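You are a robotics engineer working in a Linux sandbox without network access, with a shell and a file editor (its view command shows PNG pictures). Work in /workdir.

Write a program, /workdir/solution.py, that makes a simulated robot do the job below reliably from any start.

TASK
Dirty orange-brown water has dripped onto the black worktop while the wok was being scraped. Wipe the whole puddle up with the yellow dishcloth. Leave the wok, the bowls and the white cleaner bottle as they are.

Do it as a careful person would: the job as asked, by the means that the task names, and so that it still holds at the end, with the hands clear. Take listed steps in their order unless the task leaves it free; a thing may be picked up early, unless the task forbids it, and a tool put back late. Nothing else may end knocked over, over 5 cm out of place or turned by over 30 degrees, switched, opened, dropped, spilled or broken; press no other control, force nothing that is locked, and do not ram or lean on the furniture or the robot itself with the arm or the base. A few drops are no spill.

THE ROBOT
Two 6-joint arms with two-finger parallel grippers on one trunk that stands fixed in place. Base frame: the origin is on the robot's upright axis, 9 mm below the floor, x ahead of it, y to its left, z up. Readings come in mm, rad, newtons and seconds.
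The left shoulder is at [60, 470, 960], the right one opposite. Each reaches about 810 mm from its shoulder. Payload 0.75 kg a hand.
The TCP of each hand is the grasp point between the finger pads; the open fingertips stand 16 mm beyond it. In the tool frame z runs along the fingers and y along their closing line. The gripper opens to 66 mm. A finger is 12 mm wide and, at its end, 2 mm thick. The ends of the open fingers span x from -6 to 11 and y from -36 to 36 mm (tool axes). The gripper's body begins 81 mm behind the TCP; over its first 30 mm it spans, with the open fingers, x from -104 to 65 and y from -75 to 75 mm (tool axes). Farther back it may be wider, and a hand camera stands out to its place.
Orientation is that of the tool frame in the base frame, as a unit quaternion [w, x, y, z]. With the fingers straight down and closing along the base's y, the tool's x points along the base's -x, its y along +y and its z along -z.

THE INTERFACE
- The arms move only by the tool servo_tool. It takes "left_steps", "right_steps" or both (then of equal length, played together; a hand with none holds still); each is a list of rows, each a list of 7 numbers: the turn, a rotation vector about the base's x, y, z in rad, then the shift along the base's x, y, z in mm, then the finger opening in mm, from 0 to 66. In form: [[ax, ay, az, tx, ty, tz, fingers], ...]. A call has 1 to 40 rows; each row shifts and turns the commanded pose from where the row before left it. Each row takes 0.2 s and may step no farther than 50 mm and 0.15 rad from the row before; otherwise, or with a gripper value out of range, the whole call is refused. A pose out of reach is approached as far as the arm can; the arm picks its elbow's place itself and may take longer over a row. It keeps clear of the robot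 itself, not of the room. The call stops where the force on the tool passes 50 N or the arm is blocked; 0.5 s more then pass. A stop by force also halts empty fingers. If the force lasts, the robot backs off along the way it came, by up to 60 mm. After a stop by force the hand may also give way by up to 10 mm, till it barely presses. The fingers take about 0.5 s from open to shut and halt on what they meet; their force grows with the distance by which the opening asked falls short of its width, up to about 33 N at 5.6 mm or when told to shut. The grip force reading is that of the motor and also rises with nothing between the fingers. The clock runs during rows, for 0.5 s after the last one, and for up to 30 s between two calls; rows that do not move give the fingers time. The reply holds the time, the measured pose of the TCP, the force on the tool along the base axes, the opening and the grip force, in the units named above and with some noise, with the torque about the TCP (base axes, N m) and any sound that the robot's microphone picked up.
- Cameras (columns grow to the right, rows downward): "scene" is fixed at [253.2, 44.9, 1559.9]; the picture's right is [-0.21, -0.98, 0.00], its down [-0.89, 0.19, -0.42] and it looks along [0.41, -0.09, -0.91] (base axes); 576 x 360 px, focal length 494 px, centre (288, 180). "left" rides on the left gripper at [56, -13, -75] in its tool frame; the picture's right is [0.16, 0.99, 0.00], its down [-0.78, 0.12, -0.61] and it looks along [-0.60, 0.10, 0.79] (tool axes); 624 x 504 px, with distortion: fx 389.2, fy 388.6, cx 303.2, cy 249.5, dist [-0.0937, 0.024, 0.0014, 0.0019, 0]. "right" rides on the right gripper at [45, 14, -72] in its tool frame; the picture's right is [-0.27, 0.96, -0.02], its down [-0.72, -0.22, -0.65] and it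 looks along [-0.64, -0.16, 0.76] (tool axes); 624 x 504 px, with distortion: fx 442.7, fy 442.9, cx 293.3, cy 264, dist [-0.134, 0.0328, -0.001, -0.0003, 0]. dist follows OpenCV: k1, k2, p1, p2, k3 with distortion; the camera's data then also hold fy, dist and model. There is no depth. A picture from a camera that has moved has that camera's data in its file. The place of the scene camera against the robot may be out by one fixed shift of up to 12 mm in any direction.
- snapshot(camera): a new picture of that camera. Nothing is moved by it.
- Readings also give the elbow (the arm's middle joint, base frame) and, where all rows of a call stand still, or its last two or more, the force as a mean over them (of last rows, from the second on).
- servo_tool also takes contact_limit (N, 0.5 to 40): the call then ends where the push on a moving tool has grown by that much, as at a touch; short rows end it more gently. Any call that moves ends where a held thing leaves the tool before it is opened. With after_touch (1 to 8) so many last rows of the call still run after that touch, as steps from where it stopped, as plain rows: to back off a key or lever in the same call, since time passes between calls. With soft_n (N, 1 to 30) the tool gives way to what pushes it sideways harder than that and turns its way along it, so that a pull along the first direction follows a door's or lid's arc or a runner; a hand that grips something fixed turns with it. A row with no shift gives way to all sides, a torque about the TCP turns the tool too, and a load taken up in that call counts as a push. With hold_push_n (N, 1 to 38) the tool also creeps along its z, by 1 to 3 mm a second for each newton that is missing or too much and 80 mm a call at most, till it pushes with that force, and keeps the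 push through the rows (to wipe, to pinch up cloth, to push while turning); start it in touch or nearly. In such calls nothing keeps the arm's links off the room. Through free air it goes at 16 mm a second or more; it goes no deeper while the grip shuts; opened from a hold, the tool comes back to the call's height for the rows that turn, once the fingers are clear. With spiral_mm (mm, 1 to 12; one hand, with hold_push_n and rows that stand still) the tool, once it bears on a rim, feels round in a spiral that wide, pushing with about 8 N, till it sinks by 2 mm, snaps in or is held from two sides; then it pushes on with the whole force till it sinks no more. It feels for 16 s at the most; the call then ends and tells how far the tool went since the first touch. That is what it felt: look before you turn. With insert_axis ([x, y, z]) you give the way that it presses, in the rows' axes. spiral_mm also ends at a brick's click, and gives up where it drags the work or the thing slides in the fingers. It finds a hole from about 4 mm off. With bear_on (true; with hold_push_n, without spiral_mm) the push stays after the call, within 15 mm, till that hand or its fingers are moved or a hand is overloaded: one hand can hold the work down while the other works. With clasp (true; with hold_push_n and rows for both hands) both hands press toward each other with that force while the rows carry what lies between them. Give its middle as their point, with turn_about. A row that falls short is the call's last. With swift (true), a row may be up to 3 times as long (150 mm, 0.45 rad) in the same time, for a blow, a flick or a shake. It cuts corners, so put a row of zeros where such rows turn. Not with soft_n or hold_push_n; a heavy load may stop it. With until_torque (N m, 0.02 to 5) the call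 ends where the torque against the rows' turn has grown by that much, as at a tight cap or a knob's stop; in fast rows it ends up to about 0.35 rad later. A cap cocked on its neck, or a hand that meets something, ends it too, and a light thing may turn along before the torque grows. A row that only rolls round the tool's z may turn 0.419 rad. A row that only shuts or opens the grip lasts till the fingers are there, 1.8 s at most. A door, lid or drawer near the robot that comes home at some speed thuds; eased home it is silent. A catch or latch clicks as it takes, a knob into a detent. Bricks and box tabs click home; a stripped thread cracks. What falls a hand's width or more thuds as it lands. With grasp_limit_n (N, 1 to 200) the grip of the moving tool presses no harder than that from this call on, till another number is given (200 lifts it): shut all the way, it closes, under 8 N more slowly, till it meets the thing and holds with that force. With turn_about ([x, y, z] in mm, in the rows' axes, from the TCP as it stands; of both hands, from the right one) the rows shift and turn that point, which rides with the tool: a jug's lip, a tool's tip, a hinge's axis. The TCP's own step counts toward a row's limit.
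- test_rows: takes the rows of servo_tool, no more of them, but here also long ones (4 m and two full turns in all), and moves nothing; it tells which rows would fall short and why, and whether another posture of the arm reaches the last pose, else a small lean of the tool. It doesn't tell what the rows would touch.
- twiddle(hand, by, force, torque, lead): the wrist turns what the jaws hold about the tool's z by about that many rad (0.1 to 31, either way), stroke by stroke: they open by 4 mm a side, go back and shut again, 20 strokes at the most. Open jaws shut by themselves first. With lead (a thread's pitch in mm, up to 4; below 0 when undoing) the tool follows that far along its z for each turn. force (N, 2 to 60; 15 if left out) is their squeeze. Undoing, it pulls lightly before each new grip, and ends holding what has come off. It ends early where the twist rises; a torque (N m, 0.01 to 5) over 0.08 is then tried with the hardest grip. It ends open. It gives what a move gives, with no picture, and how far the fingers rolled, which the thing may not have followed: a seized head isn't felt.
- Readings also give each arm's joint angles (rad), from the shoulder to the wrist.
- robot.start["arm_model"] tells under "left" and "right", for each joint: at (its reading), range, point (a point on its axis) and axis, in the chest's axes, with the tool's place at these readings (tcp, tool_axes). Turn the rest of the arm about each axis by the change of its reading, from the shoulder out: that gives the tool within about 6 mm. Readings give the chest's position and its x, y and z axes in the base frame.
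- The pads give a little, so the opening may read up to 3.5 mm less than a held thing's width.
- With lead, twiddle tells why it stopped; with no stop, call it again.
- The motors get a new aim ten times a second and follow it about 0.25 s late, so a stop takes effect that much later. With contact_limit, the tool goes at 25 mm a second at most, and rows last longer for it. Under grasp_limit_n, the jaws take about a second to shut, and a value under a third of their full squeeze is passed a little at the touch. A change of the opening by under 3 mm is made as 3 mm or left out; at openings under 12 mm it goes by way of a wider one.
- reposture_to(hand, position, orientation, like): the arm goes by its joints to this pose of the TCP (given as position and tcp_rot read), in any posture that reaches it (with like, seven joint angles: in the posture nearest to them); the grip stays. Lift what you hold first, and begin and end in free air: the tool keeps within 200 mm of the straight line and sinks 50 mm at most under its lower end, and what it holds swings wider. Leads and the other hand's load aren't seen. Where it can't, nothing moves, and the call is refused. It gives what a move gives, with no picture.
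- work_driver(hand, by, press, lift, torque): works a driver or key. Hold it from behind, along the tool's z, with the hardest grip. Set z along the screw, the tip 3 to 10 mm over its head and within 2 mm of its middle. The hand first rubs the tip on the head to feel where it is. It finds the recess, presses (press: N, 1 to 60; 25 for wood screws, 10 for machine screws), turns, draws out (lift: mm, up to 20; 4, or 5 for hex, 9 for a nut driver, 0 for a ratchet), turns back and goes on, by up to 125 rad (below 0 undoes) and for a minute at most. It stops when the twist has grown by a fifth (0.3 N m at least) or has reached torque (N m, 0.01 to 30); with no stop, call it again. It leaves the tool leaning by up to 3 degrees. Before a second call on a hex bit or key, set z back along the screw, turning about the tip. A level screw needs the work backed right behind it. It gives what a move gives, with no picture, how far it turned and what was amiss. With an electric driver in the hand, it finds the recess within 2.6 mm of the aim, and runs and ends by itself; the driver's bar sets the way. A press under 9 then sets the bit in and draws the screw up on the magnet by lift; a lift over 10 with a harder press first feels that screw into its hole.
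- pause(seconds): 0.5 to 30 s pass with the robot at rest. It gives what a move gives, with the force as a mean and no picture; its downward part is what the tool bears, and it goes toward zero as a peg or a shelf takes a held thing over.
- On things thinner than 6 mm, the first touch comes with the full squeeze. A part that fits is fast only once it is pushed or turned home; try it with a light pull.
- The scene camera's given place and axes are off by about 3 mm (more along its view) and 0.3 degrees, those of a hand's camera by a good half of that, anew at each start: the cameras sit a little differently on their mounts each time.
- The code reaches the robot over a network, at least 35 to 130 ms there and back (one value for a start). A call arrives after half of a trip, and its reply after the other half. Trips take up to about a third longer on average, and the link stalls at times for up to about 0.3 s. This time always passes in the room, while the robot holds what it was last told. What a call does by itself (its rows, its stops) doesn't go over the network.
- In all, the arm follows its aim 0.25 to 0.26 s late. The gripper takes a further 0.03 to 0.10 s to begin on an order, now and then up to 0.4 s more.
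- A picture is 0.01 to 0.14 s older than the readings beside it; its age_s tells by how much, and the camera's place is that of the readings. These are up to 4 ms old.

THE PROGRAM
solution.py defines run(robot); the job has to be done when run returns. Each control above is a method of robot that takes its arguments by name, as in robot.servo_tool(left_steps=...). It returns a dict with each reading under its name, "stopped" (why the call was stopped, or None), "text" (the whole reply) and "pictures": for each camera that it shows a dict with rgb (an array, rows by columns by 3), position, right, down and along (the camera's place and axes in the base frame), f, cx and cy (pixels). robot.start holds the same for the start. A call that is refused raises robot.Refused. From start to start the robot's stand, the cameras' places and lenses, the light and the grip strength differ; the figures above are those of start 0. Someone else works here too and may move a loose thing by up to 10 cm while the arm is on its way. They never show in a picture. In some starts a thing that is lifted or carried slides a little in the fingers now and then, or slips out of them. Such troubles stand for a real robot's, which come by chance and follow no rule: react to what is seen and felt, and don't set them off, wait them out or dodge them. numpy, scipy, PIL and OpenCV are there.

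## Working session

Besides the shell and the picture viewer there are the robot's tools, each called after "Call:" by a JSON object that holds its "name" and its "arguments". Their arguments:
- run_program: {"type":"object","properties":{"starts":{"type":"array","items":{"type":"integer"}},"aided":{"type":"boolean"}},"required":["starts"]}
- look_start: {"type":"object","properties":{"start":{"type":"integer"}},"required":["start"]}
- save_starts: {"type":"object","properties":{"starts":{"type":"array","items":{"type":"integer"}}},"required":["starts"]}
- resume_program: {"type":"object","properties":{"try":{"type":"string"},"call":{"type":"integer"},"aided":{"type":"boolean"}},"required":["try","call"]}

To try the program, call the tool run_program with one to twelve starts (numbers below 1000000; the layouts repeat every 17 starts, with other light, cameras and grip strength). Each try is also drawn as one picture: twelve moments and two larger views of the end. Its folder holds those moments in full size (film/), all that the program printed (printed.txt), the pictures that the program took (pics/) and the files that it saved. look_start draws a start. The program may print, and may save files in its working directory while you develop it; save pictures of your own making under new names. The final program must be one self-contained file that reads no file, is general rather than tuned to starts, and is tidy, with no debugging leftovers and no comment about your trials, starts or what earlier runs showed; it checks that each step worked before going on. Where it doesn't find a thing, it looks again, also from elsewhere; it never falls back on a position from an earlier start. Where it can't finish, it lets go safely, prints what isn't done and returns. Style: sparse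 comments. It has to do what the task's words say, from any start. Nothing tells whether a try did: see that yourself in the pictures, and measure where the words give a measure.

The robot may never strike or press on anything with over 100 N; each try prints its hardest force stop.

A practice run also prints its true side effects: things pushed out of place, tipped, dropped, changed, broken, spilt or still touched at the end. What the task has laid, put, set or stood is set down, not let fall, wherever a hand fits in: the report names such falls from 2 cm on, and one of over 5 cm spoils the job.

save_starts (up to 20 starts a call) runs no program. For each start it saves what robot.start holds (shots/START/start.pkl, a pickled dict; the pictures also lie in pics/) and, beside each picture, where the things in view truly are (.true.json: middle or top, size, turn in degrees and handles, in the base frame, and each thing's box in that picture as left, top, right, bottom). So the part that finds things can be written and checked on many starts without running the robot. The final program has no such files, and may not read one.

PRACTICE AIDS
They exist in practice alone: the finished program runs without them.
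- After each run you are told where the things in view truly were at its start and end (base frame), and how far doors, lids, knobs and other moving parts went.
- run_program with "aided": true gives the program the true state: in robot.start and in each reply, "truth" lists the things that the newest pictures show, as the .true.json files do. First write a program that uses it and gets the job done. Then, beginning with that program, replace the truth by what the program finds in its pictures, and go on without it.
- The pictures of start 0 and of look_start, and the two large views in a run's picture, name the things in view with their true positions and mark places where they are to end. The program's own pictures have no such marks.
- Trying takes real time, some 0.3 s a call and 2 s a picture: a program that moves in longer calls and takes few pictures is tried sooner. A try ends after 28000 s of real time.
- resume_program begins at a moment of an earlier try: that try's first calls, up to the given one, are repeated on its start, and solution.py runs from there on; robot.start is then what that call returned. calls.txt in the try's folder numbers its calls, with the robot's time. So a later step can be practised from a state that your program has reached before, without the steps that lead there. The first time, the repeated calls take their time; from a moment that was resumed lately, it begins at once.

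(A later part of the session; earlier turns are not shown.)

View /workdir/dev/a.png

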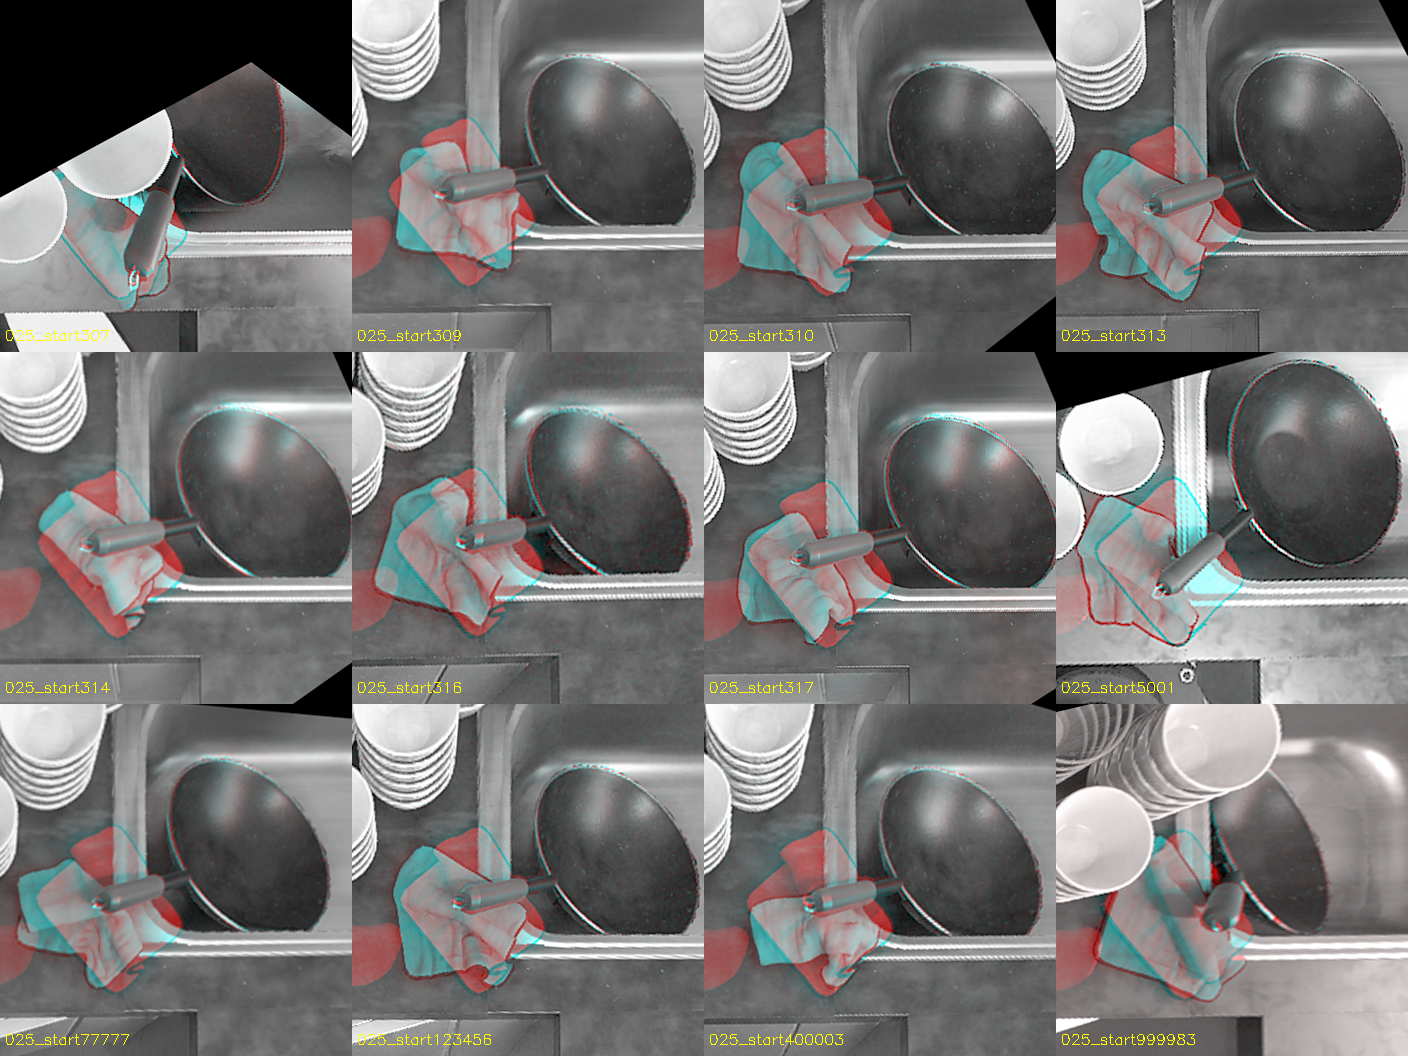

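View /workdir/dev/sheet.png

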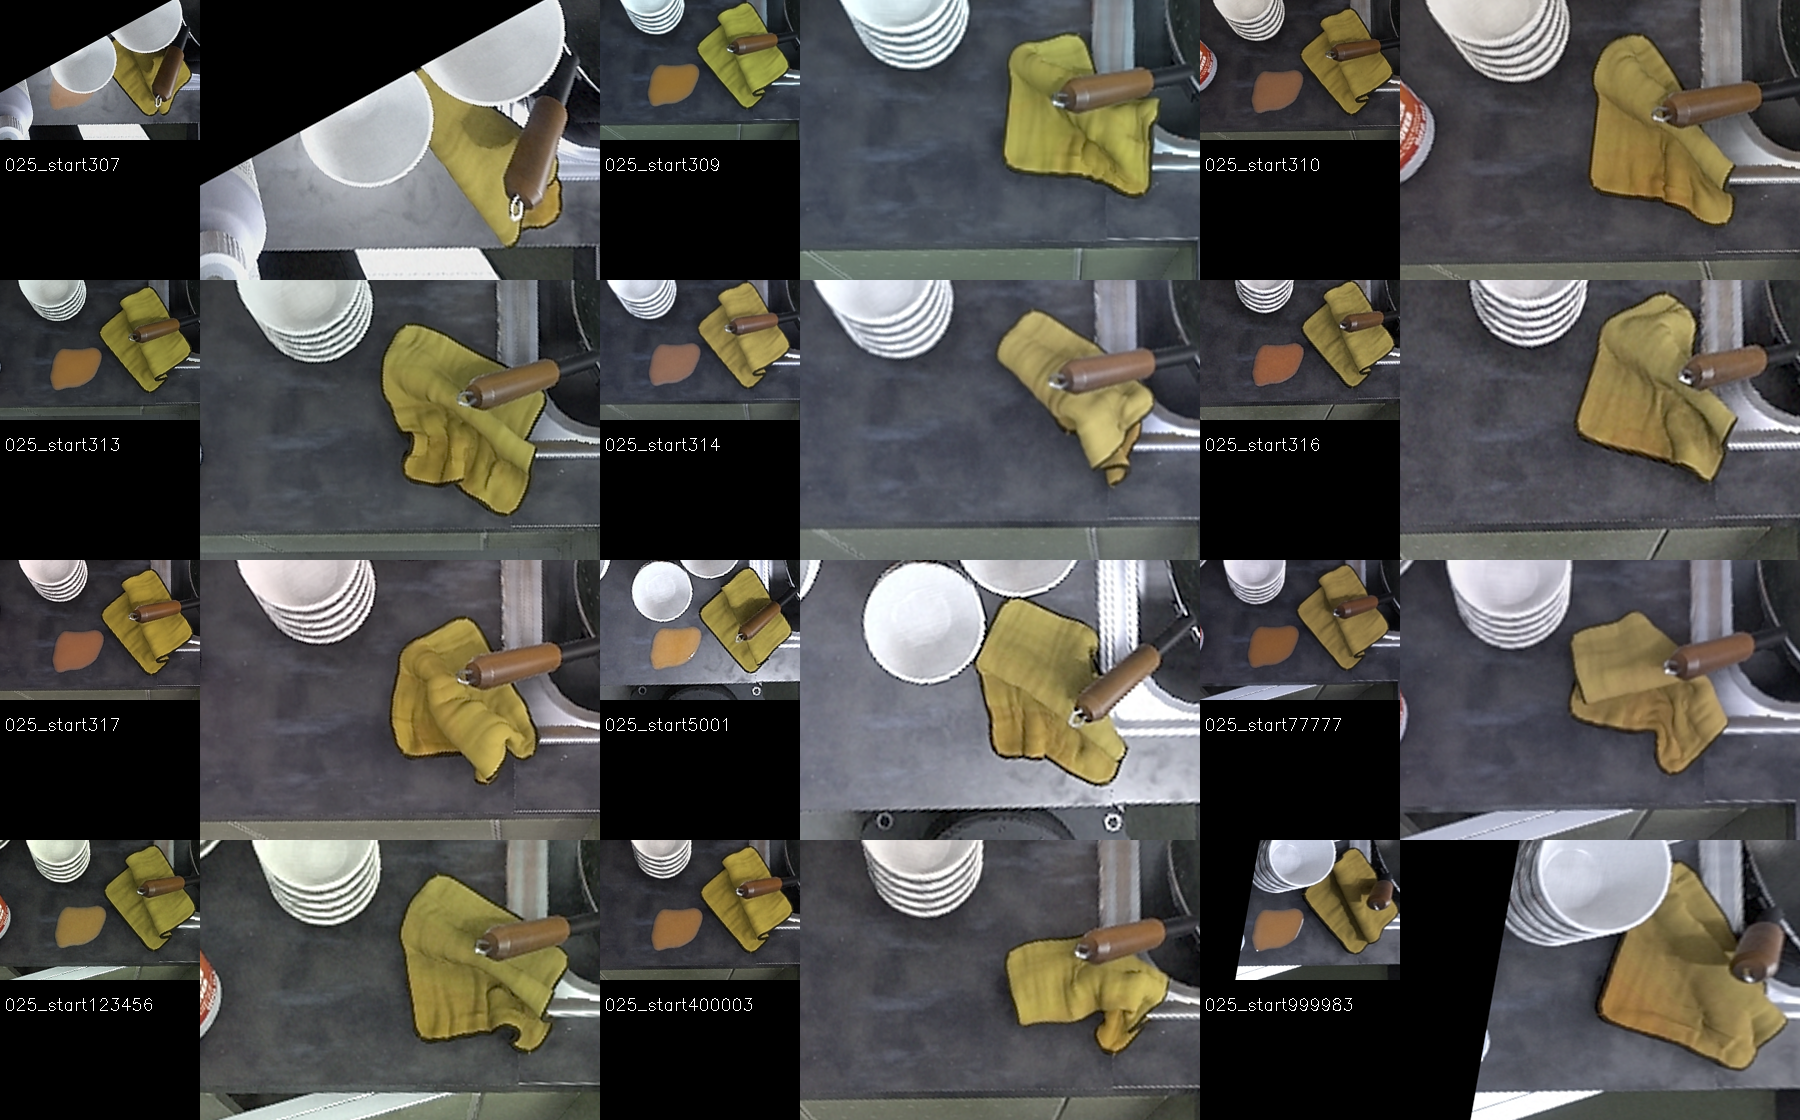

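```bash
cd /workdir/dev && python3 - <<'EOF'
import glob,cv2,numpy as np
cols=[]
for k in (307,5001,999983):
    r=f'/workdir/runs/025_start{k}'
    end=sorted(glob.glob(r+'/pics/*.png'))[-1]
    hp=sorted(glob.glob(r+'/pics/*_'+end.split('_')[-1]))
    print([h.split('/')[-1] for h in hp])
    cols.append(np.vstack([(255*(cv2.imread(f)/255.)**.75).astype(np.uint8) for f in (hp[1],hp[-1])]))
cv2.imwrite('sheet.png',np.hstack(cols))
EOF
cd ..; cmp solution.py runs/025_start307/solution.py && cmp solution.py runs/023_start206/solution.py && echo same; grep -l "Starting over" runs/02[35]_*/printed.txt
```

```text
['000_left.png', '010_left.png', '045_left.png']
['000_left.png', '006_left.png', '040_left.png', '057_left.png']
['000_left.png', '006_left.png', '042_left.png']
same
```

View /workdir/dev/sheet.png

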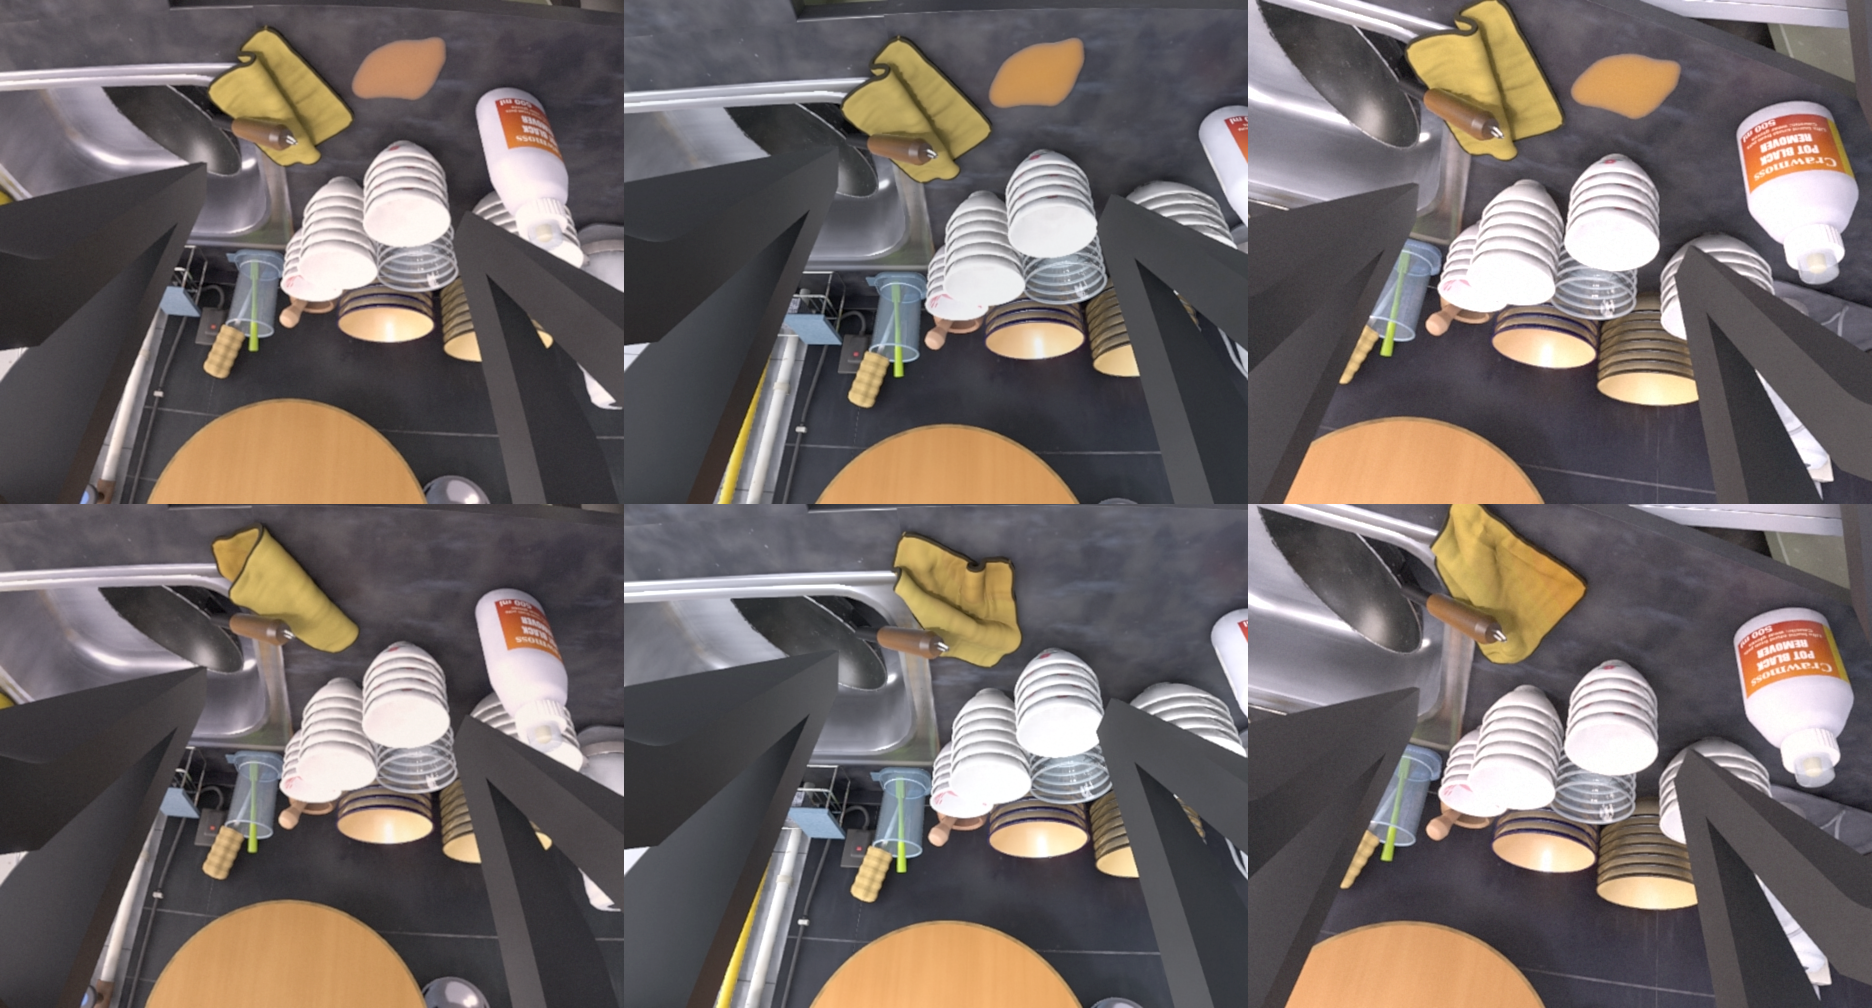

